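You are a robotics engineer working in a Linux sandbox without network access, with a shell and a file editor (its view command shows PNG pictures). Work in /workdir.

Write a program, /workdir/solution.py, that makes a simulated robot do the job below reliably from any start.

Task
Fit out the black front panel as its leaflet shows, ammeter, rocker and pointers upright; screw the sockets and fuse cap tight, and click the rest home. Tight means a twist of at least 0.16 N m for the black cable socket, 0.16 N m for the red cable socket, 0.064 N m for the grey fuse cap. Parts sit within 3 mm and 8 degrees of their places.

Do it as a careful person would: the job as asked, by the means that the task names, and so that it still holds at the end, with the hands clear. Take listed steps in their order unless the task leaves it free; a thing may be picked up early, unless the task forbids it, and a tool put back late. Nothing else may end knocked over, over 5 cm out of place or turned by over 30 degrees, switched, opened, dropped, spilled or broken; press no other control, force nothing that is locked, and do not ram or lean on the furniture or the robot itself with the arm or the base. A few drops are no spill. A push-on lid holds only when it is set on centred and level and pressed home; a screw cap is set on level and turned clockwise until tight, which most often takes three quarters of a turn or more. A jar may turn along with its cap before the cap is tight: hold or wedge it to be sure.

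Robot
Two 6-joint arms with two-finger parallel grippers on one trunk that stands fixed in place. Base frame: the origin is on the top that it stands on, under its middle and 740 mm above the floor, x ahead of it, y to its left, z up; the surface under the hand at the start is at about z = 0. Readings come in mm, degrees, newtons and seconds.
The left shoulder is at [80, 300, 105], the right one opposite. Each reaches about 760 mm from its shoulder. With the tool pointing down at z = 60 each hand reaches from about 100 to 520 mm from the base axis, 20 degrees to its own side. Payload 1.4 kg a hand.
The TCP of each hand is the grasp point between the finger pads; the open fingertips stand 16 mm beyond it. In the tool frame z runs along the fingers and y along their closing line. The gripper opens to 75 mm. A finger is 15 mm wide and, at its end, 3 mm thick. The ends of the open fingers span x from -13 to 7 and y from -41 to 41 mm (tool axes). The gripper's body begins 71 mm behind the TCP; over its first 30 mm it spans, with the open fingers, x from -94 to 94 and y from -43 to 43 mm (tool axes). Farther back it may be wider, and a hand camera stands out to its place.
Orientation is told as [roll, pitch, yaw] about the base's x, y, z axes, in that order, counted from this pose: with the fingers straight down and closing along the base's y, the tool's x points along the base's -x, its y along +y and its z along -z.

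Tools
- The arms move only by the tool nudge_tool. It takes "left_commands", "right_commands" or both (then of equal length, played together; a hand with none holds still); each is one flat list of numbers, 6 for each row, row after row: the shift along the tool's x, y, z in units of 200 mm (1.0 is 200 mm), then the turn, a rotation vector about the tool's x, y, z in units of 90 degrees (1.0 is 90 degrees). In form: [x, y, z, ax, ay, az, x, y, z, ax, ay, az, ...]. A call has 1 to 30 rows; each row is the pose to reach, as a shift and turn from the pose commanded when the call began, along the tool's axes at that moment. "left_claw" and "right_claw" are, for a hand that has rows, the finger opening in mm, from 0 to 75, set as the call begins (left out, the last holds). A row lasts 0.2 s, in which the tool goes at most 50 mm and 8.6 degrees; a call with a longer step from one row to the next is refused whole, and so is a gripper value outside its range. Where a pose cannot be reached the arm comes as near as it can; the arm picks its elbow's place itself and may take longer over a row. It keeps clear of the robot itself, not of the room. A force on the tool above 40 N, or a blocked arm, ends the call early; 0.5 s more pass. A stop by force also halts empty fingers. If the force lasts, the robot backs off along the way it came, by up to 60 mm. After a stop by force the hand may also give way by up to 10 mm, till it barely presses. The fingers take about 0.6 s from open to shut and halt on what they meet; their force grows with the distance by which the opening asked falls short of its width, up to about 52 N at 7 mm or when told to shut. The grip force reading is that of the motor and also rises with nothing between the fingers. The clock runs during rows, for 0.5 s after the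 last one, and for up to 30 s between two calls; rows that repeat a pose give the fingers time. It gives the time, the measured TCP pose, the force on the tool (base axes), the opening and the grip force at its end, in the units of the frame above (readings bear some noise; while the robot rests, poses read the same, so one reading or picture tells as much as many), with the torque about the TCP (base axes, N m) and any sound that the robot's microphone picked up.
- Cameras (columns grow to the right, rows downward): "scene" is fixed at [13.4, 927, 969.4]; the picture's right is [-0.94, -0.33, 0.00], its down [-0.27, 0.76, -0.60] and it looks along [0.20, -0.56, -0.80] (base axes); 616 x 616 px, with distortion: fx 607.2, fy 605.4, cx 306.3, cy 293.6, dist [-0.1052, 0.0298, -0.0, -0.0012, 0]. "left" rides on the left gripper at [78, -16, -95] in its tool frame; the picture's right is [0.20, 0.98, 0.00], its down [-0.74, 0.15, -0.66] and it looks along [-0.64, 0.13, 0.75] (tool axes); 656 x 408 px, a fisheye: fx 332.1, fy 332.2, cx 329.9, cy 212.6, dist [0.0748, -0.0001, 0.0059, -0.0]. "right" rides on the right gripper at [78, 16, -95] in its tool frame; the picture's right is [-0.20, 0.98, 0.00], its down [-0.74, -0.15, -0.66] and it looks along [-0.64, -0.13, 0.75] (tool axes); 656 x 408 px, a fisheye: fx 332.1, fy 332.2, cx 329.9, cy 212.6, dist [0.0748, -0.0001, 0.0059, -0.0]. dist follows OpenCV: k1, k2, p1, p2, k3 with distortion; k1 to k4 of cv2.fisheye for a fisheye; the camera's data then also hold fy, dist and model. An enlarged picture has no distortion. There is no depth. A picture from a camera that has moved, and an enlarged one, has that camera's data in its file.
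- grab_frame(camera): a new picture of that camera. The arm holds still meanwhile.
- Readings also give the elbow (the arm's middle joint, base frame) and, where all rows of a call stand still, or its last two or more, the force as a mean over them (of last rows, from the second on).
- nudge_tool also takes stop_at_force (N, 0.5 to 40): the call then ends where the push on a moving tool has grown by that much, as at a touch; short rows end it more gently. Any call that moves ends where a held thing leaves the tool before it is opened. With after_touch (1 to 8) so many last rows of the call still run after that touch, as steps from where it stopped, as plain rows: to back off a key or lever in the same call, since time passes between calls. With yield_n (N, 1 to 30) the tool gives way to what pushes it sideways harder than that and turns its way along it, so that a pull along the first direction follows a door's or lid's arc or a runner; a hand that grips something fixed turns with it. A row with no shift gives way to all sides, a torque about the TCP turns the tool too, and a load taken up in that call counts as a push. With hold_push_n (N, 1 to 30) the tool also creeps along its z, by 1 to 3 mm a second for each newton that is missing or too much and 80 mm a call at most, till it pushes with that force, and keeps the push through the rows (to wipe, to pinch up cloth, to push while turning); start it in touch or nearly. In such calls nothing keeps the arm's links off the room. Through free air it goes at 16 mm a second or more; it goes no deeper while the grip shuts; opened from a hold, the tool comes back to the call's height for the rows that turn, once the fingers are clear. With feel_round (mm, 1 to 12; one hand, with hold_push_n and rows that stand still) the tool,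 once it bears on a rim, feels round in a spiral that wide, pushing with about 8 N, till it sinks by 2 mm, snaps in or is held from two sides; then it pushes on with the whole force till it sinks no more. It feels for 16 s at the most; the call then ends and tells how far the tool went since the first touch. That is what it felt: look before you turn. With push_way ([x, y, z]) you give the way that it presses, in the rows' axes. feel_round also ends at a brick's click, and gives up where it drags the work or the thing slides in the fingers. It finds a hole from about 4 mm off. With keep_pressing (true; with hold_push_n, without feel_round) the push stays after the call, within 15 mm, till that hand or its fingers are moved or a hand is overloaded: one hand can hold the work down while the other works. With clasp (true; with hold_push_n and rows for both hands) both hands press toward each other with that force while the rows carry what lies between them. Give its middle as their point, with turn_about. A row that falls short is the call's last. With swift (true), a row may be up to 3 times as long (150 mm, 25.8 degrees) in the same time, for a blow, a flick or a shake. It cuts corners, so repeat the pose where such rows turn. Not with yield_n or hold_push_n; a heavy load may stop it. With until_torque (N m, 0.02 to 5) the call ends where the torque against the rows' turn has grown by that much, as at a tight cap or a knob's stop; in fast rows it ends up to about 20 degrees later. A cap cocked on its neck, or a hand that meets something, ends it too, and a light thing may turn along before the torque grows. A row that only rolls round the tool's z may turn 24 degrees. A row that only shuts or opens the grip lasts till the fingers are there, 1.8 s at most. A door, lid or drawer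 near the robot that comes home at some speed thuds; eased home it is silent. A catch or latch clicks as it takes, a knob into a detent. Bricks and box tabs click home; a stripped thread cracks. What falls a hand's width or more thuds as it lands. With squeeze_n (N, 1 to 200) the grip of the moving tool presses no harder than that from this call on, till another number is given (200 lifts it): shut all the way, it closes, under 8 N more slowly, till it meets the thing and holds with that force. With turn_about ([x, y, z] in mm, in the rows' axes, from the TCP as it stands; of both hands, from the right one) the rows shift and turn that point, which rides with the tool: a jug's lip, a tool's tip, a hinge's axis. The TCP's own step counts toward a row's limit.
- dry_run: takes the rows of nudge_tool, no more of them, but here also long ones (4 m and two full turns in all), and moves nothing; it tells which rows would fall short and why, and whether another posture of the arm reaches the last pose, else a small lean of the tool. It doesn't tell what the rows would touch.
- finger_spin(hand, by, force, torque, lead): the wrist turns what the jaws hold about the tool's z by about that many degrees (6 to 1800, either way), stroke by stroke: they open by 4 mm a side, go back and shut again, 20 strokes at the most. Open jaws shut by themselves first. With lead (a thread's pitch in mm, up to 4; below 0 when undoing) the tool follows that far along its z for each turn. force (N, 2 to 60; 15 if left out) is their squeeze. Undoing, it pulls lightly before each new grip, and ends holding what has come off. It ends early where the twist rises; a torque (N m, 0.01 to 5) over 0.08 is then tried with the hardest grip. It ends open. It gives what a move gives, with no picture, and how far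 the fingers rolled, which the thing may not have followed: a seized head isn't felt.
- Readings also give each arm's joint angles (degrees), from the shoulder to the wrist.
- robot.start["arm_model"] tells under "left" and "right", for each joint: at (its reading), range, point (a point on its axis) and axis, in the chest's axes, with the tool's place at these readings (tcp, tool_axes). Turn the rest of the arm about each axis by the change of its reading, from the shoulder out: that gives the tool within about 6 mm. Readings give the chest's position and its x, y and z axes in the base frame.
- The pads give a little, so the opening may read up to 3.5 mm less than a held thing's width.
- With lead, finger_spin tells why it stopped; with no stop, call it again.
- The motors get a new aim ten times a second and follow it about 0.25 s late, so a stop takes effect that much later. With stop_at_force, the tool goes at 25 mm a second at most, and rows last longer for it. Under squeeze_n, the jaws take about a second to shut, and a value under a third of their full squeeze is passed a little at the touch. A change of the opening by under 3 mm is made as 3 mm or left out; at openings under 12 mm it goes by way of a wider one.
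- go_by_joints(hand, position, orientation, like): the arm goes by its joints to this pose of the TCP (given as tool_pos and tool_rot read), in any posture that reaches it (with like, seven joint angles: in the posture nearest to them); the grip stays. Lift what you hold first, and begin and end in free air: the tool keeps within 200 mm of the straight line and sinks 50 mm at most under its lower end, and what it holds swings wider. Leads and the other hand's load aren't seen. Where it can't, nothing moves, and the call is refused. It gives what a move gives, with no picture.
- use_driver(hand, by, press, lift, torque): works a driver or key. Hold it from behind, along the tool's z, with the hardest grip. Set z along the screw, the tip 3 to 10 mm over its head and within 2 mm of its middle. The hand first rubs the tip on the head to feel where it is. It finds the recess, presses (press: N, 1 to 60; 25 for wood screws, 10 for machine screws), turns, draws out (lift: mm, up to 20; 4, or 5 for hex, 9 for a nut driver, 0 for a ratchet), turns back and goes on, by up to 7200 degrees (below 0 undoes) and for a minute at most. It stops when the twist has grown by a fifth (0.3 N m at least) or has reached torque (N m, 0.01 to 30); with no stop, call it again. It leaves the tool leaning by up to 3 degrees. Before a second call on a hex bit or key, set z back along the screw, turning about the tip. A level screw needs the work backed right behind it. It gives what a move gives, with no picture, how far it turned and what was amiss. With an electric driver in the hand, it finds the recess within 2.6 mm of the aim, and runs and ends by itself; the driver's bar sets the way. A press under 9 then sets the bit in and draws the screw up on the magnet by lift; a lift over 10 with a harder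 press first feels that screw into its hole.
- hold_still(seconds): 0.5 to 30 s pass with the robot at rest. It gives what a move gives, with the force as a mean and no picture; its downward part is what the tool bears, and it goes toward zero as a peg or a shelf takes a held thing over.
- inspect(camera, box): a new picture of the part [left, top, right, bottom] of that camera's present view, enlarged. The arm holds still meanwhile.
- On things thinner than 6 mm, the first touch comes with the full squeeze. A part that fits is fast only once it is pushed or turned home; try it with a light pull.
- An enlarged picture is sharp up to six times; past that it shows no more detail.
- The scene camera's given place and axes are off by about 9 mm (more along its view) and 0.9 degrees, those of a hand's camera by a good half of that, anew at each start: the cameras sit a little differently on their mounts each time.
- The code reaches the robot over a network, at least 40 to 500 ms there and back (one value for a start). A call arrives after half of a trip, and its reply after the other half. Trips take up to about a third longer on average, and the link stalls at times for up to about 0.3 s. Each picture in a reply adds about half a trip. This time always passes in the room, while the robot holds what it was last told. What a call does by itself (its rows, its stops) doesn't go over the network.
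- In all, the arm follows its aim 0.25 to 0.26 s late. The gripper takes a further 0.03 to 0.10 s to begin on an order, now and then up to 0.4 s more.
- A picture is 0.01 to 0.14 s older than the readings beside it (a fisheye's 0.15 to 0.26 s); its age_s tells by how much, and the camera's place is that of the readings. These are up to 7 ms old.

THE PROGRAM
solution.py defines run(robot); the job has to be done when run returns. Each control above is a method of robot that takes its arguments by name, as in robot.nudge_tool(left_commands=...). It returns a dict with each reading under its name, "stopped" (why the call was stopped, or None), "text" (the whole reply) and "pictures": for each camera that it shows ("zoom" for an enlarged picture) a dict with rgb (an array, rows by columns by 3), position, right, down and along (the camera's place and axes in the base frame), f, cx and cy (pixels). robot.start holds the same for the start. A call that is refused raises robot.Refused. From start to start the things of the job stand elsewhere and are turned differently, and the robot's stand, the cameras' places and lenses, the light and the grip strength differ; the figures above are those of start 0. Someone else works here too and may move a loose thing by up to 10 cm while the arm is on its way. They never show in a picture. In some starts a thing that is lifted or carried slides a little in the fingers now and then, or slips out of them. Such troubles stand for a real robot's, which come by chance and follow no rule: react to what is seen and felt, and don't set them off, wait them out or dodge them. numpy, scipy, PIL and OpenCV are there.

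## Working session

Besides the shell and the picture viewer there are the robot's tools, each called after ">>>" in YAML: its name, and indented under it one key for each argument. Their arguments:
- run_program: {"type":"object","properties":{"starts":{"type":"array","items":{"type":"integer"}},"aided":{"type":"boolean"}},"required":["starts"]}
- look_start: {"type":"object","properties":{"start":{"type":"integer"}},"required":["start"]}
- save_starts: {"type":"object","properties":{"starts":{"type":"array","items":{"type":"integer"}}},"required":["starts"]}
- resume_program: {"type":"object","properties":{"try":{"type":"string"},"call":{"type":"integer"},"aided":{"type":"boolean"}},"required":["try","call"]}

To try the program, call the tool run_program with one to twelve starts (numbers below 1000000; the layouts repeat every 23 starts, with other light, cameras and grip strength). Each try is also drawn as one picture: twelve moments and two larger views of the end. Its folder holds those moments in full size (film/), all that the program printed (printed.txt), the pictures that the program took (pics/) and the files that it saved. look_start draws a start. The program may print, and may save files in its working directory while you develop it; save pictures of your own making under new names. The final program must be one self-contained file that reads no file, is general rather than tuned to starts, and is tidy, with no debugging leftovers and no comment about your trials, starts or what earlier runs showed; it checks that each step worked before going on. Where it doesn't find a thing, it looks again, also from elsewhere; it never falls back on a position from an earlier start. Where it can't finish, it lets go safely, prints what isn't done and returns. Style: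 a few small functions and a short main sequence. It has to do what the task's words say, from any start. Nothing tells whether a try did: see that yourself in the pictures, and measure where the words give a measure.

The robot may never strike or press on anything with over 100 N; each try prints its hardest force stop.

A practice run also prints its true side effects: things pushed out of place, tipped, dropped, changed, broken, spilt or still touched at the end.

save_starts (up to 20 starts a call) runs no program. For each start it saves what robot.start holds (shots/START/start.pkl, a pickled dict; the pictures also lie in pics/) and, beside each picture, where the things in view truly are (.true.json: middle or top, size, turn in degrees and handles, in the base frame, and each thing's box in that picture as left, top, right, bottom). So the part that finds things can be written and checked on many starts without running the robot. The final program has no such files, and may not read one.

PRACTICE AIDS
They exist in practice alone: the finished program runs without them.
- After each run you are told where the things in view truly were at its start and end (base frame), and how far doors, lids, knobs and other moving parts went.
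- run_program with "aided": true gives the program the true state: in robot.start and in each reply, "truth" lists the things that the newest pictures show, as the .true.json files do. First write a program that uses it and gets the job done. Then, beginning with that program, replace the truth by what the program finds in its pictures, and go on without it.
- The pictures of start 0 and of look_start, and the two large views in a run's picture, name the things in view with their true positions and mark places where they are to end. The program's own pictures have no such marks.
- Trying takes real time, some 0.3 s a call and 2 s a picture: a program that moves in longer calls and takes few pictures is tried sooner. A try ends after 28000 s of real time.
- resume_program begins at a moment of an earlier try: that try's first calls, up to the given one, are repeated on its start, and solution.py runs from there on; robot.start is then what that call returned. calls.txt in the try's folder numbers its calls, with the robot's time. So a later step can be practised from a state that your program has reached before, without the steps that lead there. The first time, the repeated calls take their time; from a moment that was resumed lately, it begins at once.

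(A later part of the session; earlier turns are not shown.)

>>> run_program:
  starts: [240,243,245,231,251,252,253,254,255,256,257,259]
  aided: true

```text
start 240: the program ran to its end; ended at 1938 s after 937 calls; force stops 0; side effects: none; picture: runs/034_start240/film.png
truly, at the start (base frame, mm): panel fuse middle [235.0, 288.0, 19.0], turned 71.0 degrees; ammeter middle [437.0, 456.0, 18.0], turned 142.0 degrees; mains rocker middle [465.0, 89.0, 12.0], turned 31.0 degrees; green lamp lens middle [588.0, 80.0, 8.0], turned -167.0 degrees; yellow lamp lens middle [373.0, 173.0, 8.0], turned -27.0 degrees; black cable socket middle [357.0, 490.0, 17.0], turned -139.0 degrees; red cable socket middle [91.0, 86.0, 17.0], turned -171.0 degrees; grey fuse cap middle [146.0, 440.0, 10.0], turned 58.0 degrees; red pointer knob middle [159.0, 510.0, 11.0], turned 25.0 degrees; clear roller guard middle [265.0, -265.0, 6.0], turned -90.0 degrees; red guard knob middle [270.0, -385.0, 9.0], turned 180.0 degrees; panel leaflet middle [619.0, 348.0, 133.0], turned -89.0 degrees; yellow roller knob middle [390.0, -105.0, 9.0], turned 180.0 degrees; drive leaflet middle [629.0, -275.0, 133.0], turned -90.0 degrees; red scrap tray middle [350.0, -490.0, 15.0], turned -90.0 degrees; worn drive roller middle [460.0, -105.0, 6.0], turned -90.0 degrees
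truly, at the end (base frame, mm): panel fuse middle [235.0, 288.0, 19.0], turned 71.0 degrees; ammeter middle [443.0, 345.0, 46.0], turned -90.0 degrees; mains rocker middle [377.0, 238.0, 49.0], turned -90.0 degrees; green lamp lens middle [447.0, 278.0, 53.0], turned -97.0 degrees; yellow lamp lens middle [447.0, 236.0, 53.0], turned -60.0 degrees; black cable socket middle [300.0, 360.0, 51.0], turned -103.0 degrees; red cable socket middle [300.0, 240.0, 51.0], turned -154.0 degrees; grey fuse cap middle [300.0, 300.0, 68.0], turned 76.0 degrees; red pointer knob middle [373.0, 354.0, 63.0], turned -90.0 degrees; blue pointer knob middle [373.0, 296.0, 63.0], turned -88.0 degrees; clear roller guard middle [265.0, -265.0, 6.0], turned -90.0 degrees; red guard knob middle [270.0, -385.0, 9.0], turned 180.0 degrees; yellow roller knob middle [390.0, -105.0, 9.0], turned 180.0 degrees; drive leaflet middle [629.0, -275.0, 133.0], turned -90.0 degrees; red scrap tray middle [350.0, -490.0, 15.0], turned -90.0 degrees; worn drive roller middle [460.0, -105.0, 6.0], turned -90.0 degrees
Setback with the yellow lens: the hand is held up
Setback with the red socket: it is not where it was
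Setback with the fuse: there is no room to take it
Setback with the fuse: there is no room to take it
Setback with the fuse: there is no room to take it
Setback with the fuse: there is no room to take it
Setback with the fuse: there is no room to take it
Setback with the fuse: there is no room to take it
Setback with the fuse: there is no room to take it
Setback with the fuse: there is no room to take it
Setback with the fuse: there is no room to take it
Setback with the fuse: there is no room to take it
Setback with the fuse: there is no room to take it
Setback with the fuse: there is no room to take it
Setback with the fuse: there is no room to take it
Setback with the fuse: there is no room to take it
Setback with the fuse: there is no room to take it
Setback with the fuse: there is no room to take it
Setback with the fuse: there is no room to take it
Setback with the fuse: there is no room to take it
Setback with the fuse: there is no room to take it
Setback with the fuse: there is no room to take it
Setback with the fuse cap: it did not go in
Setback with the fuse cap: it did not go in

start 243: the program ran to its end; ended at 1232 s after 671 calls; force stops 0; side effects: none; picture: runs/034_start243/film.png
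truly, at the start (base frame, mm): panel fuse middle [398.0, 124.0, 19.0], turned -167.0 degrees; ammeter middle [356.0, 640.0, 18.0], turned 57.0 degrees; mains rocker middle [454.0, 259.0, 12.0], turned 143.0 degrees; green lamp lens middle [205.0, 334.0, 8.0], turned 94.0 degrees; yellow lamp lens middle [220.0, 466.0, 8.0], turned 55.0 degrees; black cable socket middle [259.0, 580.0, 17.0], turned -178.0 degrees; red cable socket middle [168.0, 222.0, 17.0], turned 102.0 degrees; grey fuse cap middle [387.0, 551.0, 10.0], turned -118.0 degrees; red pointer knob middle [332.0, 534.0, 11.0], turned 75.0 degrees; blue pointer knob middle [262.0, 193.0, 11.0], turned -135.0 degrees; red scrap tray middle [350.0, -390.0, 15.0], turned -90.0 degrees; red guard knob middle [270.0, -285.0, 9.0], turned 180.0 degrees; clear roller guard middle [265.0, -165.0, 6.0], turned -90.0 degrees; drive leaflet middle [629.0, -175.0, 133.0], turned -90.0 degrees; yellow roller knob middle [390.0, -5.0, 9.0], turned 180.0 degrees; worn drive roller middle [460.0, -5.0, 6.0], turned -90.0 degrees
truly, at the end (base frame, mm): ammeter middle [443.0, 445.0, 46.0], turned -90.0 degrees; mains rocker middle [377.0, 338.0, 49.0], turned -90.0 degrees; green lamp lens middle [447.0, 378.0, 53.0], turned -75.0 degrees; yellow lamp lens middle [447.0, 336.0, 53.0], turned -121.0 degrees; black cable socket middle [300.0, 460.0, 51.0], turned -129.0 degrees; red cable socket middle [300.0, 340.0, 51.0], turned -144.0 degrees; grey fuse cap middle [300.0, 400.0, 68.0], turned -88.0 degrees; red pointer knob middle [373.0, 454.0, 63.0], turned -89.0 degrees; blue pointer knob middle [373.0, 396.0, 63.0], turned -89.0 degrees; red scrap tray middle [350.0, -390.0, 15.0], turned -90.0 degrees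; red guard knob middle [270.0, -285.0, 9.0], turned 180.0 degrees; clear roller guard middle [265.0, -165.0, 6.0], turned -90.0 degrees; drive leaflet middle [629.0, -175.0, 133.0], turned -90.0 degrees; yellow roller knob middle [390.0, -5.0, 9.0], turned 180.0 degrees; panel leaflet middle [606.0, 420.0, 133.0], turned -88.0 degrees; worn drive roller middle [460.0, -5.0, 6.0], turned -90.0 degrees
Setback with the green lens: it did not go in
Setback with the green lens: it did not go in
Setback with the yellow lens: the hand is held up
Setback with the yellow lens: it did not go in

start 245: the program ran to its end; ended at 1166 s after 684 calls; force stops 0; side effects: none; picture: runs/034_start245/film.png
truly, at the start (base frame, mm): panel fuse middle [410.0, 123.0, 19.0], turned 26.0 degrees; ammeter middle [335.0, 408.0, 18.0], turned -72.0 degrees; mains rocker middle [310.0, -105.0, 12.0], turned -169.0 degrees; green lamp lens middle [381.0, 10.0, 8.0], turned -136.0 degrees; yellow lamp lens middle [194.0, 78.0, 8.0], turned -17.0 degrees; black cable socket middle [269.0, 493.0, 17.0], turned 139.0 degrees; red cable socket middle [447.0, 14.0, 17.0], turned -54.0 degrees; grey fuse cap middle [216.0, 548.0, 10.0], turned -100.0 degrees; red pointer knob middle [224.0, 430.0, 11.0], turned 14.0 degrees; blue pointer knob middle [271.0, -39.0, 11.0], turned -102.0 degrees; panel leaflet middle [558.0, 298.0, 133.0], turned -89.0 degrees; drive leaflet middle [579.0, -325.0, 133.0], turned -90.0 degrees; worn drive roller middle [410.0, -155.0, 6.0], turned -90.0 degrees; yellow roller knob middle [340.0, -155.0, 9.0], turned 180.0 degrees; clear roller guard middle [215.0, -315.0, 6.0], turned -90.0 degrees; new drive roller middle [250.0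, -155.0, 6.0], turned -65.0 degrees
truly, at the end (base frame, mm): ammeter middle [393.0, 295.0, 46.0], turned -90.0 degrees; mains rocker middle [327.0, 188.0, 49.0], turned -90.0 degrees; green lamp lens middle [397.0, 228.0, 53.0], turned -117.0 degrees; yellow lamp lens middle [397.0, 186.0, 53.0], turned -162.0 degrees; black cable socket middle [250.0, 310.0, 51.0], turned 163.0 degrees; red cable socket middle [250.0, 190.0, 51.0], turned 41.0 degrees; grey fuse cap middle [250.0, 250.0, 68.0], turned 97.0 degrees; red pointer knob middle [323.0, 304.0, 63.0], turned -90.0 degrees; blue pointer knob middle [323.0, 246.0, 63.0], turned -89.0 degrees; drive leaflet middle [579.0, -325.0, 133.0], turned -90.0 degrees; worn drive roller middle [410.0, -155.0, 6.0], turned -90.0 degrees; yellow roller knob middle [340.0, -155.0, 9.0], turned 180.0 degrees; clear roller guard middle [215.0, -315.0, 6.0], turned -90.0 degrees; new drive roller middle [250.0, -155.0, 6.0], turned -65.0 degrees; panel leaflet middle [558.0, 298.0, 133.0], turned -89.0 degrees; red guard knob middle [220.0, -435.0, 9.0], turned 180.0 degrees
Setback with the rocker: it is not fast
Setback with the green lens: it did not go in

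start 231: the program ran to its end; ended at 1419 s after 880 calls; force stops 0; side effects: none; picture: runs/034_start231/film.png
truly, at the start (base frame, mm): panel fuse middle [132.0, 107.0, 19.0], turned -100.0 degrees; ammeter middle [375.0, 546.0, 18.0], turned 172.0 degrees; mains rocker middle [397.0, 155.0, 12.0], turned 123.0 degrees; green lamp lens middle [128.0, 370.0, 8.0], turned 124.0 degrees; yellow lamp lens middle [240.0, 89.0, 8.0], turned -149.0 degrees; black cable socket middle [129.0, 505.0, 17.0], turned 13.0 degrees; grey fuse cap middle [102.0, 656.0, 10.0], turned 63.0 degrees; red pointer knob middle [346.0, 629.0, 11.0], turned -118.0 degrees; red scrap tray middle [250.0, -390.0, 15.0], turned -90.0 degrees; red guard knob middle [170.0, -285.0, 9.0], turned 180.0 degrees; clear roller guard middle [165.0, -165.0, 6.0], turned -90.0 degrees; panel leaflet middle [525.0, 500.0, 133.0], turned -90.0 degrees; drive leaflet middle [529.0, -175.0, 133.0], turned -90.0 degrees; yellow roller knob middle [290.0, -5.0, 9.0], turned 180.0 degrees; worn drive roller middle [360.0, -5.0, 6.0], turned -90.0 degrees; new drive roller middle [200.0, -5.0, 6.0], turned -65.0 degrees
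truly, at the end (base frame, mm): ammeter middle [343.0, 445.0, 46.0], turned -90.0 degrees; mains rocker middle [277.0, 338.0, 49.0], turned -90.0 degrees; green lamp lens middle [347.0, 378.0, 53.0], turned -174.0 degrees; yellow lamp lens middle [347.0, 336.0, 53.0], turned 106.0 degrees; black cable socket middle [200.0, 460.0, 51.0], turned -37.0 degrees; red cable socket middle [200.0, 340.0, 51.0], turned -103.0 degrees; grey fuse cap middle [200.0, 400.0, 68.0], turned 79.0 degrees; red pointer knob middle [273.0, 454.0, 63.0], turned -90.0 degrees; blue pointer knob middle [273.0, 396.0, 63.0], turned -90.0 degrees; red scrap tray middle [250.0, -390.0, 15.0], turned -90.0 degrees; red guard knob middle [170.0, -285.0, 9.0], turned 180.0 degrees; clear roller guard middle [165.0, -165.0, 6.0], turned -90.0 degrees; drive leaflet middle [529.0, -175.0, 133.0], turned -90.0 degrees; panel leaflet middle [525.0, 500.0, 133.0], turned -90.0 degrees; yellow roller knob middle [290.0, -5.0, 9.0], turned 180.0 degrees; worn drive roller middle [360.0, -5.0, 6.0], turned -90.0 degrees
Setback with the rocker: it is not fast
Setback with the yellow lens: it did not go in
Setback with the red socket: it is not fast
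Setback with the blue knob: it is not where it was

start 251: the program ran to its end; ended at 1259 s after 705 calls; force stops 0; side effects: none; picture: runs/034_start251/film.png
truly, at the start (base frame, mm): panel fuse middle [174.0, 149.0, 19.0], turned -2.0 degrees; ammeter middle [424.0, 453.0, 18.0], turned -31.0 degrees; mains rocker middle [437.0, 56.0, 12.0], turned -4.0 degrees; green lamp lens middle [178.0, 215.0, 8.0], turned 145.0 degrees; yellow lamp lens middle [427.0, 105.0, 8.0], turned -109.0 degrees; black cable socket middle [379.0, 528.0, 17.0], turned 165.0 degrees; red cable socket middle [52.0, 141.0, 17.0], turned 10.0 degrees; grey fuse cap middle [246.0, 433.0, 10.0], turned 105.0 degrees; red pointer knob middle [332.0, 414.0, 11.0], turned -43.0 degrees; blue pointer knob middle [115.0, 6.0, 11.0], turned -154.0 degrees; drive leaflet middle [579.0, -325.0, 133.0], turned -90.0 degrees; worn drive roller middle [410.0, -155.0, 6.0], turned -90.0 degrees; yellow roller knob middle [340.0, -155.0, 9.0], turned 180.0 degrees; clear roller guard middle [215.0, -315.0, 6.0], turned -90.0 degrees; new drive roller middle [250.0, -155.0, 6.0], turned -65.0 degrees; red guard knob middle [220.0, -435.0, 9.0], turned 180.0 degrees
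truly, at the end (base frame, mm): ammeter middle [393.0, 295.0, 46.0], turned -90.0 degrees; mains rocker middle [327.0, 188.0, 49.0], turned -88.0 degrees; green lamp lens middle [397.0, 228.0, 53.0], turned -103.0 degrees; yellow lamp lens middle [397.0, 186.0, 53.0], turned -178.0 degrees; black cable socket middle [250.0, 310.0, 51.0], turned 19.0 degrees; red cable socket middle [250.0, 190.0, 51.0], turned -33.0 degrees; grey fuse cap middle [250.0, 250.0, 68.0], turned -110.0 degrees; red pointer knob middle [323.0, 304.0, 63.0], turned -90.0 degrees; blue pointer knob middle [323.0, 246.0, 63.0], turned -90.0 degrees; drive leaflet middle [579.0, -325.0, 133.0], turned -90.0 degrees; worn drive roller middle [410.0, -155.0, 6.0], turned -90.0 degrees; yellow roller knob middle [340.0, -155.0, 9.0], turned 180.0 degrees; clear roller guard middle [215.0, -315.0, 6.0], turned -90.0 degrees; new drive roller middle [250.0, -155.0, 6.0], turned -65.0 degrees; red guard knob middle [220.0, -435.0, 9.0], turned 180.0 degrees; panel leaflet middle [579.0, 265.0, 133.0], turned -90.0 degrees
Setback with the rocker: it is not fast
Setback with the rocker: it is not fast
Setback with the fuse cap: it did not go in

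start 252: the program ran to its end; ended at 1355 s after 675 calls; force stops 0; side effects: none; picture: runs/034_start252/film.png
truly, at the start (base frame, mm): panel fuse middle [480.0, 323.0, 19.0], turned 17.0 degrees; ammeter middle [441.0, 604.0, 18.0], turned -152.0 degrees; mains rocker middle [526.0, 123.0, 12.0], turned -13.0 degrees; green lamp lens middle [397.0, 186.0, 8.0], turned 65.0 degrees; yellow lamp lens middle [228.0, 467.0, 8.0], turned 126.0 degrees; black cable socket middle [364.0, 662.0, 17.0], turned 73.0 degrees; red cable socket middle [432.0, 311.0, 17.0], turned 23.0 degrees; grey fuse cap middle [389.0, 718.0, 10.0], turned -154.0 degrees; red pointer knob middle [167.0, 549.0, 11.0], turned 5.0 degrees; blue pointer knob middle [162.0, 408.0, 11.0], turned -5.0 degrees; red scrap tray middle [350.0, -340.0, 15.0], turned -90.0 degrees; red guard knob middle [270.0, -235.0, 9.0], turned 180.0 degrees; clear roller guard middle [265.0, -115.0, 6.0], turned -90.0 degrees; drive leaflet middle [629.0, -125.0, 133.0], turned -90.0 degrees; yellow roller knob middle [390.0, 45.0, 9.0], turned 180.0 degrees; worn drive roller middle [460.0, 45.0, 6.0], turned -90.0 degrees
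truly, at the end (base frame, mm): ammeter middle [443.0, 495.0, 46.0], turned -90.0 degrees; mains rocker middle [377.0, 388.0, 49.0], turned -90.0 degrees; green lamp lens middle [447.0, 428.0, 53.0], turned 105.0 degrees; yellow lamp lens middle [447.0, 386.0, 53.0], turned 39.0 degrees; black cable socket middle [300.0, 510.0, 51.0], turned -144.0 degrees; red cable socket middle [300.0, 390.0, 51.0], turned 37.0 degrees; grey fuse cap middle [300.0, 450.0, 68.0], turned -133.0 degrees; red pointer knob middle [373.0, 504.0, 63.0], turned -90.0 degrees; blue pointer knob middle [373.0, 446.0, 63.0], turned -91.0 degrees; red scrap tray middle [350.0, -340.0, 15.0], turned -90.0 degrees; red guard knob middle [270.0, -235.0, 9.0], turned 180.0 degrees; clear roller guard middle [265.0, -115.0, 6.0], turned -90.0 degrees; drive leaflet middle [629.0, -125.0, 133.0], turned -90.0 degrees; new drive roller middle [300.0, 45.0, 6.0], turned -65.0 degrees; yellow roller knob middle [390.0, 45.0, 9.0], turned 180.0 degrees; worn drive roller middle [460.0, 45.0, 6.0], turned -90.0 degrees

start 253: the program ran to its end; ended at 1011 s after 577 calls; force stops 0; side effects: none; picture: runs/034_start253/film.png
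truly, at the start (base frame, mm): panel fuse middle [250.0, 160.0, 19.0], turned 104.0 degrees; ammeter middle [388.0, 633.0, 18.0], turned -103.0 degrees; mains rocker middle [363.0, 223.0, 17.0], turned -92.0 degrees; green lamp lens middle [132.0, 339.0, 8.0], turned 52.0 degrees; yellow lamp lens middle [454.0, 132.0, 8.0], turned 40.0 degrees; black cable socket middle [409.0, 738.0, 17.0], turned -79.0 degrees; red cable socket middle [100.0, 463.0, 17.0], turned 90.0 degrees; grey fuse cap middle [166.0, 605.0, 10.0], turned -132.0 degrees; red pointer knob middle [278.0, 700.0, 11.0], turned -130.0 degrees; blue pointer knob middle [426.0, 283.0, 11.0], turned -34.0 degrees; red scrap tray middle [300.0, -340.0, 15.0], turned -90.0 degrees; red guard knob middle [220.0, -235.0, 9.0], turned 180.0 degrees; panel leaflet middle [568.0, 458.0, 133.0], turned -93.0 degrees; drive leaflet middle [579.0, -125.0, 133.0], turned -90.0 degrees; worn drive roller middle [410.0, 45.0, 6.0], turned -90.0 degrees; yellow roller knob middle [340.0, 45.0, 9.0], turned 180.0 degrees
truly, at the end (base frame, mm): ammeter middle [393.0, 495.0, 46.0], turned -90.0 degrees; mains rocker middle [327.0, 388.0, 49.0], turned -91.0 degrees; green lamp lens middle [397.0, 428.0, 53.0], turned -99.0 degrees; yellow lamp lens middle [397.0, 386.0, 53.0], turned 2.0 degrees; black cable socket middle [250.0, 510.0, 51.0], turned -16.0 degrees; red cable socket middle [250.0, 390.0, 51.0], turned 17.0 degrees; grey fuse cap middle [250.0, 450.0, 68.0], turned -21.0 degrees; red pointer knob middle [323.0, 504.0, 63.0], turned -90.0 degrees; blue pointer knob middle [323.0, 446.0, 63.0], turned -90.0 degrees; red scrap tray middle [300.0, -340.0, 15.0], turned -90.0 degrees; red guard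 knob middle [220.0, -235.0, 9.0], turned 180.0 degrees; drive leaflet middle [579.0, -125.0, 133.0], turned -90.0 degrees; clear roller guard middle [215.0, -115.0, 6.0], turned -90.0 degrees; yellow roller knob middle [340.0, 45.0, 9.0], turned 180.0 degrees; new drive roller middle [250.0, 45.0, 6.0], turned -65.0 degrees; panel leaflet middle [568.0, 458.0, 133.0], turned -93.0 degrees

start 254: the program ran to its end; ended at 1528 s after 981 calls; force stops 0; side effects: none; picture: runs/034_start254/film.png
truly, at the start (base frame, mm): panel fuse middle [132.0, 107.0, 19.0], turned -100.0 degrees; ammeter middle [375.0, 546.0, 18.0], turned 172.0 degrees; mains rocker middle [397.0, 155.0, 12.0], turned 123.0 degrees; green lamp lens middle [128.0, 370.0, 8.0], turned 124.0 degrees; yellow lamp lens middle [240.0, 89.0, 8.0], turned -149.0 degrees; black cable socket middle [129.0, 505.0, 17.0], turned 13.0 degrees; grey fuse cap middle [102.0, 656.0, 10.0], turned 63.0 degrees; red pointer knob middle [346.0, 629.0, 11.0], turned -118.0 degrees; blue pointer knob middle [156.0, 150.0, 11.0], turned -80.0 degrees; red scrap tray middle [250.0, -390.0, 15.0], turned -90.0 degrees; red guard knob middle [170.0, -285.0, 9.0], turned 180.0 degrees; clear roller guard middle [165.0, -165.0, 6.0], turned -90.0 degrees; panel leaflet middle [525.0, 500.0, 133.0], turned -90.0 degrees; drive leaflet middle [529.0, -175.0, 133.0], turned -90.0 degrees; yellow roller knob middle [290.0, -5.0, 9.0], turned 180.0 degrees; worn drive roller middle [360.0, -5.0, 6.0], turned -90.0 degrees
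truly, at the end (base frame, mm): ammeter middle [343.0, 445.0, 46.0], turned -90.0 degrees; mains rocker middle [277.0, 338.0, 49.0], turned -91.0 degrees; green lamp lens middle [347.0, 378.0, 53.0], turned 121.0 degrees; yellow lamp lens middle [347.0, 336.0, 53.0], turned 96.0 degrees; black cable socket middle [200.0, 460.0, 51.0], turned -51.0 degrees; red cable socket middle [200.0, 340.0, 51.0], turned -116.0 degrees; grey fuse cap middle [200.0, 400.0, 68.0], turned -76.0 degrees; red pointer knob middle [273.0, 454.0, 63.0], turned -90.0 degrees; blue pointer knob middle [273.0, 396.0, 63.0], turned -91.0 degrees; red scrap tray middle [250.0, -390.0, 15.0], turned -90.0 degrees; red guard knob middle [170.0, -285.0, 9.0], turned 180.0 degrees; clear roller guard middle [165.0, -165.0, 6.0], turned -90.0 degrees; drive leaflet middle [529.0, -175.0, 133.0], turned -90.0 degrees; panel leaflet middle [525.0, 500.0, 133.0], turned -90.0 degrees; yellow roller knob middle [290.0, -5.0, 9.0], turned 180.0 degrees; worn drive roller middle [360.0, -5.0, 6.0], turned -90.0 degrees
Setback with the rocker: it did not go in
Setback with the rocker: the hand is held up
Setback with the rocker: it is not fast
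Setback with the yellow lens: it is not where it was
Setback with the red socket: it is not fast

start 255: the program ran to its end; ended at 1451 s after 644 calls; force stops 0; side effects: none; picture: runs/034_start255/film.png
truly, at the start (base frame, mm): panel fuse middle [161.0, 247.0, 19.0], turned -8.0 degrees; ammeter middle [459.0, 660.0, 18.0], turned -153.0 degrees; mains rocker middle [337.0, 152.0, 12.0], turned 53.0 degrees; green lamp lens middle [235.0, 505.0, 8.0], turned 95.0 degrees; yellow lamp lens middle [557.0, 190.0, 8.0], turned -82.0 degrees; black cable socket middle [306.0, 660.0, 17.0], turned 7.0 degrees; red cable socket middle [426.0, 265.0, 17.0], turned 126.0 degrees; grey fuse cap middle [181.0, 567.0, 10.0], turned -44.0 degrees; red pointer knob middle [356.0, 542.0, 11.0], turned 81.0 degrees; blue pointer knob middle [177.0, 397.0, 11.0], turned -151.0 degrees; red scrap tray middle [350.0, -390.0, 15.0], turned -90.0 degrees; red guard knob middle [270.0, -285.0, 9.0], turned 180.0 degrees; clear roller guard middle [265.0, -165.0, 6.0], turned -90.0 degrees; drive leaflet middle [629.0, -175.0, 133.0], turned -90.0 degrees; yellow roller knob middle [390.0, -5.0, 9.0], turned 180.0 degrees; worn drive roller middle [460.0, -5.0, 6.0], turned -90.0 degrees
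truly, at the end (base frame, mm): ammeter middle [443.0, 445.0, 46.0], turned -90.0 degrees; mains rocker middle [377.0, 338.0, 49.0], turned -90.0 degrees; green lamp lens middle [447.0, 378.0, 53.0], turned -70.0 degrees; yellow lamp lens middle [447.0, 336.0, 53.0], turned -85.0 degrees; black cable socket middle [300.0, 460.0, 51.0], turned -5.0 degrees; red cable socket middle [300.0, 340.0, 51.0], turned -131.0 degrees; grey fuse cap middle [300.0, 400.0, 68.0], turned -17.0 degrees; red pointer knob middle [373.0, 454.0, 63.0], turned -89.0 degrees; blue pointer knob middle [373.0, 396.0, 63.0], turned -90.0 degrees; red scrap tray middle [350.0, -390.0, 15.0], turned -90.0 degrees; red guard knob middle [270.0, -285.0, 9.0], turned 180.0 degrees; clear roller guard middle [265.0, -165.0, 6.0], turned -90.0 degrees; drive leaflet middle [629.0, -175.0, 133.0], turned -90.0 degrees; yellow roller knob middle [390.0, -5.0, 9.0], turned 180.0 degrees; worn drive roller middle [460.0, -5.0, 6.0], turned -90.0 degrees; new drive roller middle [300.0, -5.0, 6.0], turned -65.0 degrees
Setback with the yellow lens: the hand is held up

start 256: the program ran to its end; ended at 1206 s after 615 calls; force stops 0; side effects: none; picture: runs/034_start256/film.png
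truly, at the start (base frame, mm): panel fuse middle [580.0, 112.0, 19.0], turned 34.0 degrees; ammeter middle [462.0, 580.0, 18.0], turned -86.0 degrees; mains rocker middle [421.0, 135.0, 12.0], turned -70.0 degrees; green lamp lens middle [279.0, 269.0, 8.0], turned -17.0 degrees; yellow lamp lens middle [480.0, 248.0, 8.0], turned 104.0 degrees; black cable socket middle [213.0, 524.0, 17.0], turned 174.0 degrees; red cable socket middle [241.0, 183.0, 17.0], turned -133.0 degrees; grey fuse cap middle [231.0, 300.0, 10.0], turned 86.0 degrees; red pointer knob middle [394.0, 612.0, 11.0], turned 16.0 degrees; blue pointer knob middle [344.0, 175.0, 11.0], turned -94.0 degrees; red scrap tray middle [350.0, -390.0, 15.0], turned -90.0 degrees; red guard knob middle [270.0, -285.0, 9.0], turned 180.0 degrees; clear roller guard middle [265.0, -165.0, 6.0], turned -90.0 degrees; panel leaflet middle [618.0, 372.0, 133.0], turned -92.0 degrees; drive leaflet middle [629.0, -175.0, 133.0], turned -90.0 degrees; yellow roller knob middle [390.0, -5.0, 9.0], turned 180.0 degrees
truly, at the end (base frame, mm): ammeter middle [443.0, 445.0, 46.0], turned -90.0 degrees; mains rocker middle [377.0, 338.0, 49.0], turned -90.0 degrees; green lamp lens middle [447.0, 378.0, 53.0], turned 98.0 degrees; yellow lamp lens middle [447.0, 336.0, 53.0], turned -16.0 degrees; black cable socket middle [300.0, 460.0, 51.0], turned 77.0 degrees; red cable socket middle [300.0, 340.0, 51.0], turned -105.0 degrees; grey fuse cap middle [300.0, 400.0, 68.0], turned -51.0 degrees; red pointer knob middle [373.0, 454.0, 63.0], turned -90.0 degrees; blue pointer knob middle [373.0, 396.0, 63.0], turned -90.0 degrees; red scrap tray middle [350.0, -390.0, 15.0], turned -90.0 degrees; red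 guard knob middle [270.0, -285.0, 9.0], turned 180.0 degrees; clear roller guard middle [265.0, -165.0, 6.0], turned -90.0 degrees; drive leaflet middle [629.0, -175.0, 133.0], turned -90.0 degrees; yellow roller knob middle [390.0, -5.0, 9.0], turned 180.0 degrees; worn drive roller middle [460.0, -5.0, 6.0], turned -90.0 degrees; panel leaflet middle [618.0, 372.0, 133.0], turned -92.0 degrees
Setback with the yellow lens: it is not where it was

start 257: the program ran to its end; ended at 1243 s after 645 calls; force stops 0; side effects: none; picture: runs/034_start257/film.png
truly, at the start (base frame, mm): panel fuse middle [508.0, 76.0, 19.0], turned 142.0 degrees; ammeter middle [391.0, 502.0, 18.0], turned -99.0 degrees; mains rocker middle [425.0, 218.0, 17.0], turned 105.0 degrees; green lamp lens middle [572.0, 80.0, 8.0], turned 132.0 degrees; yellow lamp lens middle [425.0, 81.0, 8.0], turned 38.0 degrees; black cable socket middle [445.0, 615.0, 17.0], turned 146.0 degrees; red cable socket middle [252.0, 122.0, 17.0], turned 89.0 degrees; grey fuse cap middle [198.0, 365.0, 10.0], turned -109.0 degrees; red pointer knob middle [231.0, 499.0, 11.0], turned -20.0 degrees; blue pointer knob middle [237.0, 200.0, 11.0], turned 25.0 degrees; red guard knob middle [270.0, -335.0, 9.0], turned 180.0 degrees; red scrap tray middle [350.0, -440.0, 15.0], turned -90.0 degrees; clear roller guard middle [265.0, -215.0, 6.0], turned -90.0 degrees; drive leaflet middle [629.0, -225.0, 133.0], turned -90.0 degrees; yellow roller knob middle [390.0, -55.0, 9.0], turned 180.0 degrees; worn drive roller middle [460.0, -55.0, 6.0], turned -90.0 degrees
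truly, at the end (base frame, mm): ammeter middle [443.0, 395.0, 46.0], turned -90.0 degrees; mains rocker middle [377.0, 288.0, 49.0], turned -90.0 degrees; green lamp lens middle [447.0, 328.0, 53.0], turned 93.0 degrees; yellow lamp lens middle [447.0, 286.0, 53.0], turned -90.0 degrees; black cable socket middle [300.0, 410.0, 51.0], turned 58.0 degrees; red cable socket middle [300.0, 290.0, 51.0], turned 154.0 degrees; grey fuse cap middle [300.0, 350.0, 68.0], turned 128.0 degrees; red pointer knob middle [373.0, 404.0, 63.0], turned -88.0 degrees; blue pointer knob middle [373.0, 346.0, 63.0], turned -90.0 degrees; red guard knob middle [270.0, -335.0, 9.0], turned 180.0 degrees; red scrap tray middle [350.0, -440.0, 15.0], turned -90.0 degrees; clear roller guard middle [265.0, -215.0, 6.0], turned -90.0 degrees; drive leaflet middle [629.0, -225.0, 133.0], turned -90.0 degrees; yellow roller knob middle [390.0, -55.0, 9.0], turned 180.0 degrees; worn drive roller middle [460.0, -55.0, 6.0], turned -90.0 degrees; new drive roller middle [300.0, -55.0, 6.0], turned -65.0 degrees
Setback with the yellow lens: it did not go in
Setback with the fuse: it did not go in

start 259: the program ran to its end; ended at 1176 s after 583 calls; force stops 0; side effects: none; picture: runs/034_start259/film.png
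truly, at the start (base frame, mm): panel fuse middle [423.0, 182.0, 19.0], turned 101.0 degrees; ammeter middle [413.0, 582.0, 18.0], turned -57.0 degrees; mains rocker middle [460.0, 133.0, 12.0], turned 96.0 degrees; green lamp lens middle [170.0, 205.0, 8.0], turned 74.0 degrees; yellow lamp lens middle [327.0, 118.0, 8.0], turned -8.0 degrees; black cable socket middle [273.0, 544.0, 17.0], turned 150.0 degrees; red cable socket middle [295.0, 191.0, 17.0], turned -76.0 degrees; grey fuse cap middle [396.0, 657.0, 10.0], turned 169.0 degrees; red pointer knob middle [442.0, 662.0, 11.0], turned -91.0 degrees; blue pointer knob middle [172.0, 365.0, 11.0], turned -169.0 degrees; red scrap tray middle [350.0, -390.0, 15.0], turned -90.0 degrees; red guard knob middle [270.0, -285.0, 9.0], turned 180.0 degrees; clear roller guard middle [265.0, -165.0, 6.0], turned -90.0 degrees; drive leaflet middle [629.0, -175.0, 133.0], turned -90.0 degrees; yellow roller knob middle [390.0, -5.0, 9.0], turned 180.0 degrees; worn drive roller middle [460.0, -5.0, 6.0], turned -90.0 degrees
truly, at the end (base frame, mm): ammeter middle [443.0, 445.0, 46.0], turned -91.0 degrees; mains rocker middle [377.0, 338.0, 49.0], turned -90.0 degrees; green lamp lens middle [447.0, 378.0, 53.0], turned -48.0 degrees; yellow lamp lens middle [447.0, 336.0, 53.0], turned -91.0 degrees; black cable socket middle [300.0, 460.0, 51.0], turned -51.0 degrees; red cable socket middle [300.0, 340.0, 51.0], turned -124.0 degrees; grey fuse cap middle [300.0, 400.0, 68.0], turned 146.0 degrees; red pointer knob middle [373.0, 454.0, 63.0], turned -90.0 degrees; blue pointer knob middle [373.0, 396.0, 63.0], turned -92.0 degrees; red scrap tray middle [350.0, -390.0, 15.0], turned -90.0 degrees; red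 guard knob middle [270.0, -285.0, 9.0], turned 180.0 degrees; clear roller guard middle [265.0, -165.0, 6.0], turned -90.0 degrees; drive leaflet middle [629.0, -175.0, 133.0], turned -90.0 degrees; yellow roller knob middle [390.0, -5.0, 9.0], turned 180.0 degrees; panel leaflet middle [618.0, 377.0, 133.0], turned -91.0 degrees; worn drive roller middle [460.0, -5.0, 6.0], turned -90.0 degrees
Setback with the green lens: the hand is held up
Setback with the red knob: it is not where it was
Setback with the red knob: the hand is held up
```

```bash
cd /workdir; ls dev tmp | head -120; wc -l dev/{head,geo,kin,vis,models,parts,match,arm,panel,bench,plan,job,main}.py; mkdir -p dev/v8; cp dev/{head,geo,kin,vis,models,parts,match,arm,panel,bench,plan,job,main,tail,e12}.py dev/v8/
```

```text
dev:
arm.py
bench.py
blob.py
blob.sh
build.sh
e1.py
e10.py
e11.py
e12.py
e13.py
e14.py
e15.py
e16.py
e17.py
e2.py
e3.py
e4.py
e5.py
e6.py
e7.py
e8.py
e9.py
final.py
geo.py
head.py
ins.sh
job.py
kin.py
kin0.py
lg.sh
lib0.py
ls.sh
main.py
match.py
models.py
mont.py
panel.py
parts.py
plan.py
t1.py
t2.py
t3.py
t4.py
t5.py
tail.py
u2.py
util.py
v1
v2
v3
v4
v5
v6
v7
vis.py

tmp:
a.png
a.txt
a_010_start0.png
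a_010_start29.png
a_010_start6.png
b.png
b.txt
c1.py
c2.py
d1.py
d2.py
d3.py
e.py
ed.py
f1.py
f2.py
f3.py
f4.py
f5.py
f6.py
f7.py
f_13_123.png
f_13_151.png
f_13_191.png
f_13_218.png
f_13_269.png
f_13_52.png
f_13_80.png
f_16_101.png
f_16_154.png
f_16_196.png
f_16_218.png
f_16_242.png
f_16_75.png
f_21_135.png
f_21_160.png
f_21_199.png
f_21_224.png
f_21_249.png
f_21_71.png
f_21_96.png
f_5_144.png
f_5_184.png
f_5_209.png
f_5_233.png
f_5_69.png
f_5_94.png
f_9_100.png
f_9_126.png
f_9_178.png
f_9_218.png
f_9_242.png
f_9_54.png
fit_blueknob.png
fit_cap.png
fit_fuse.png
fit_lens.png
fit_redknob.png
fit_rocker.png
fit_socket.png
fitdata.pkl
folds.pkl
    6 dev/head.py
   54 dev/geo.py
   96 dev/kin.py
  213 dev/vis.py
   34 dev/models.py
   96 dev/parts.py
   97 dev/match.py
  200 dev/arm.py
   52 dev/panel.py
  255 dev/bench.py
  304 dev/plan.py
  317 dev/job.py
   16 dev/main.py
 1740 total
```

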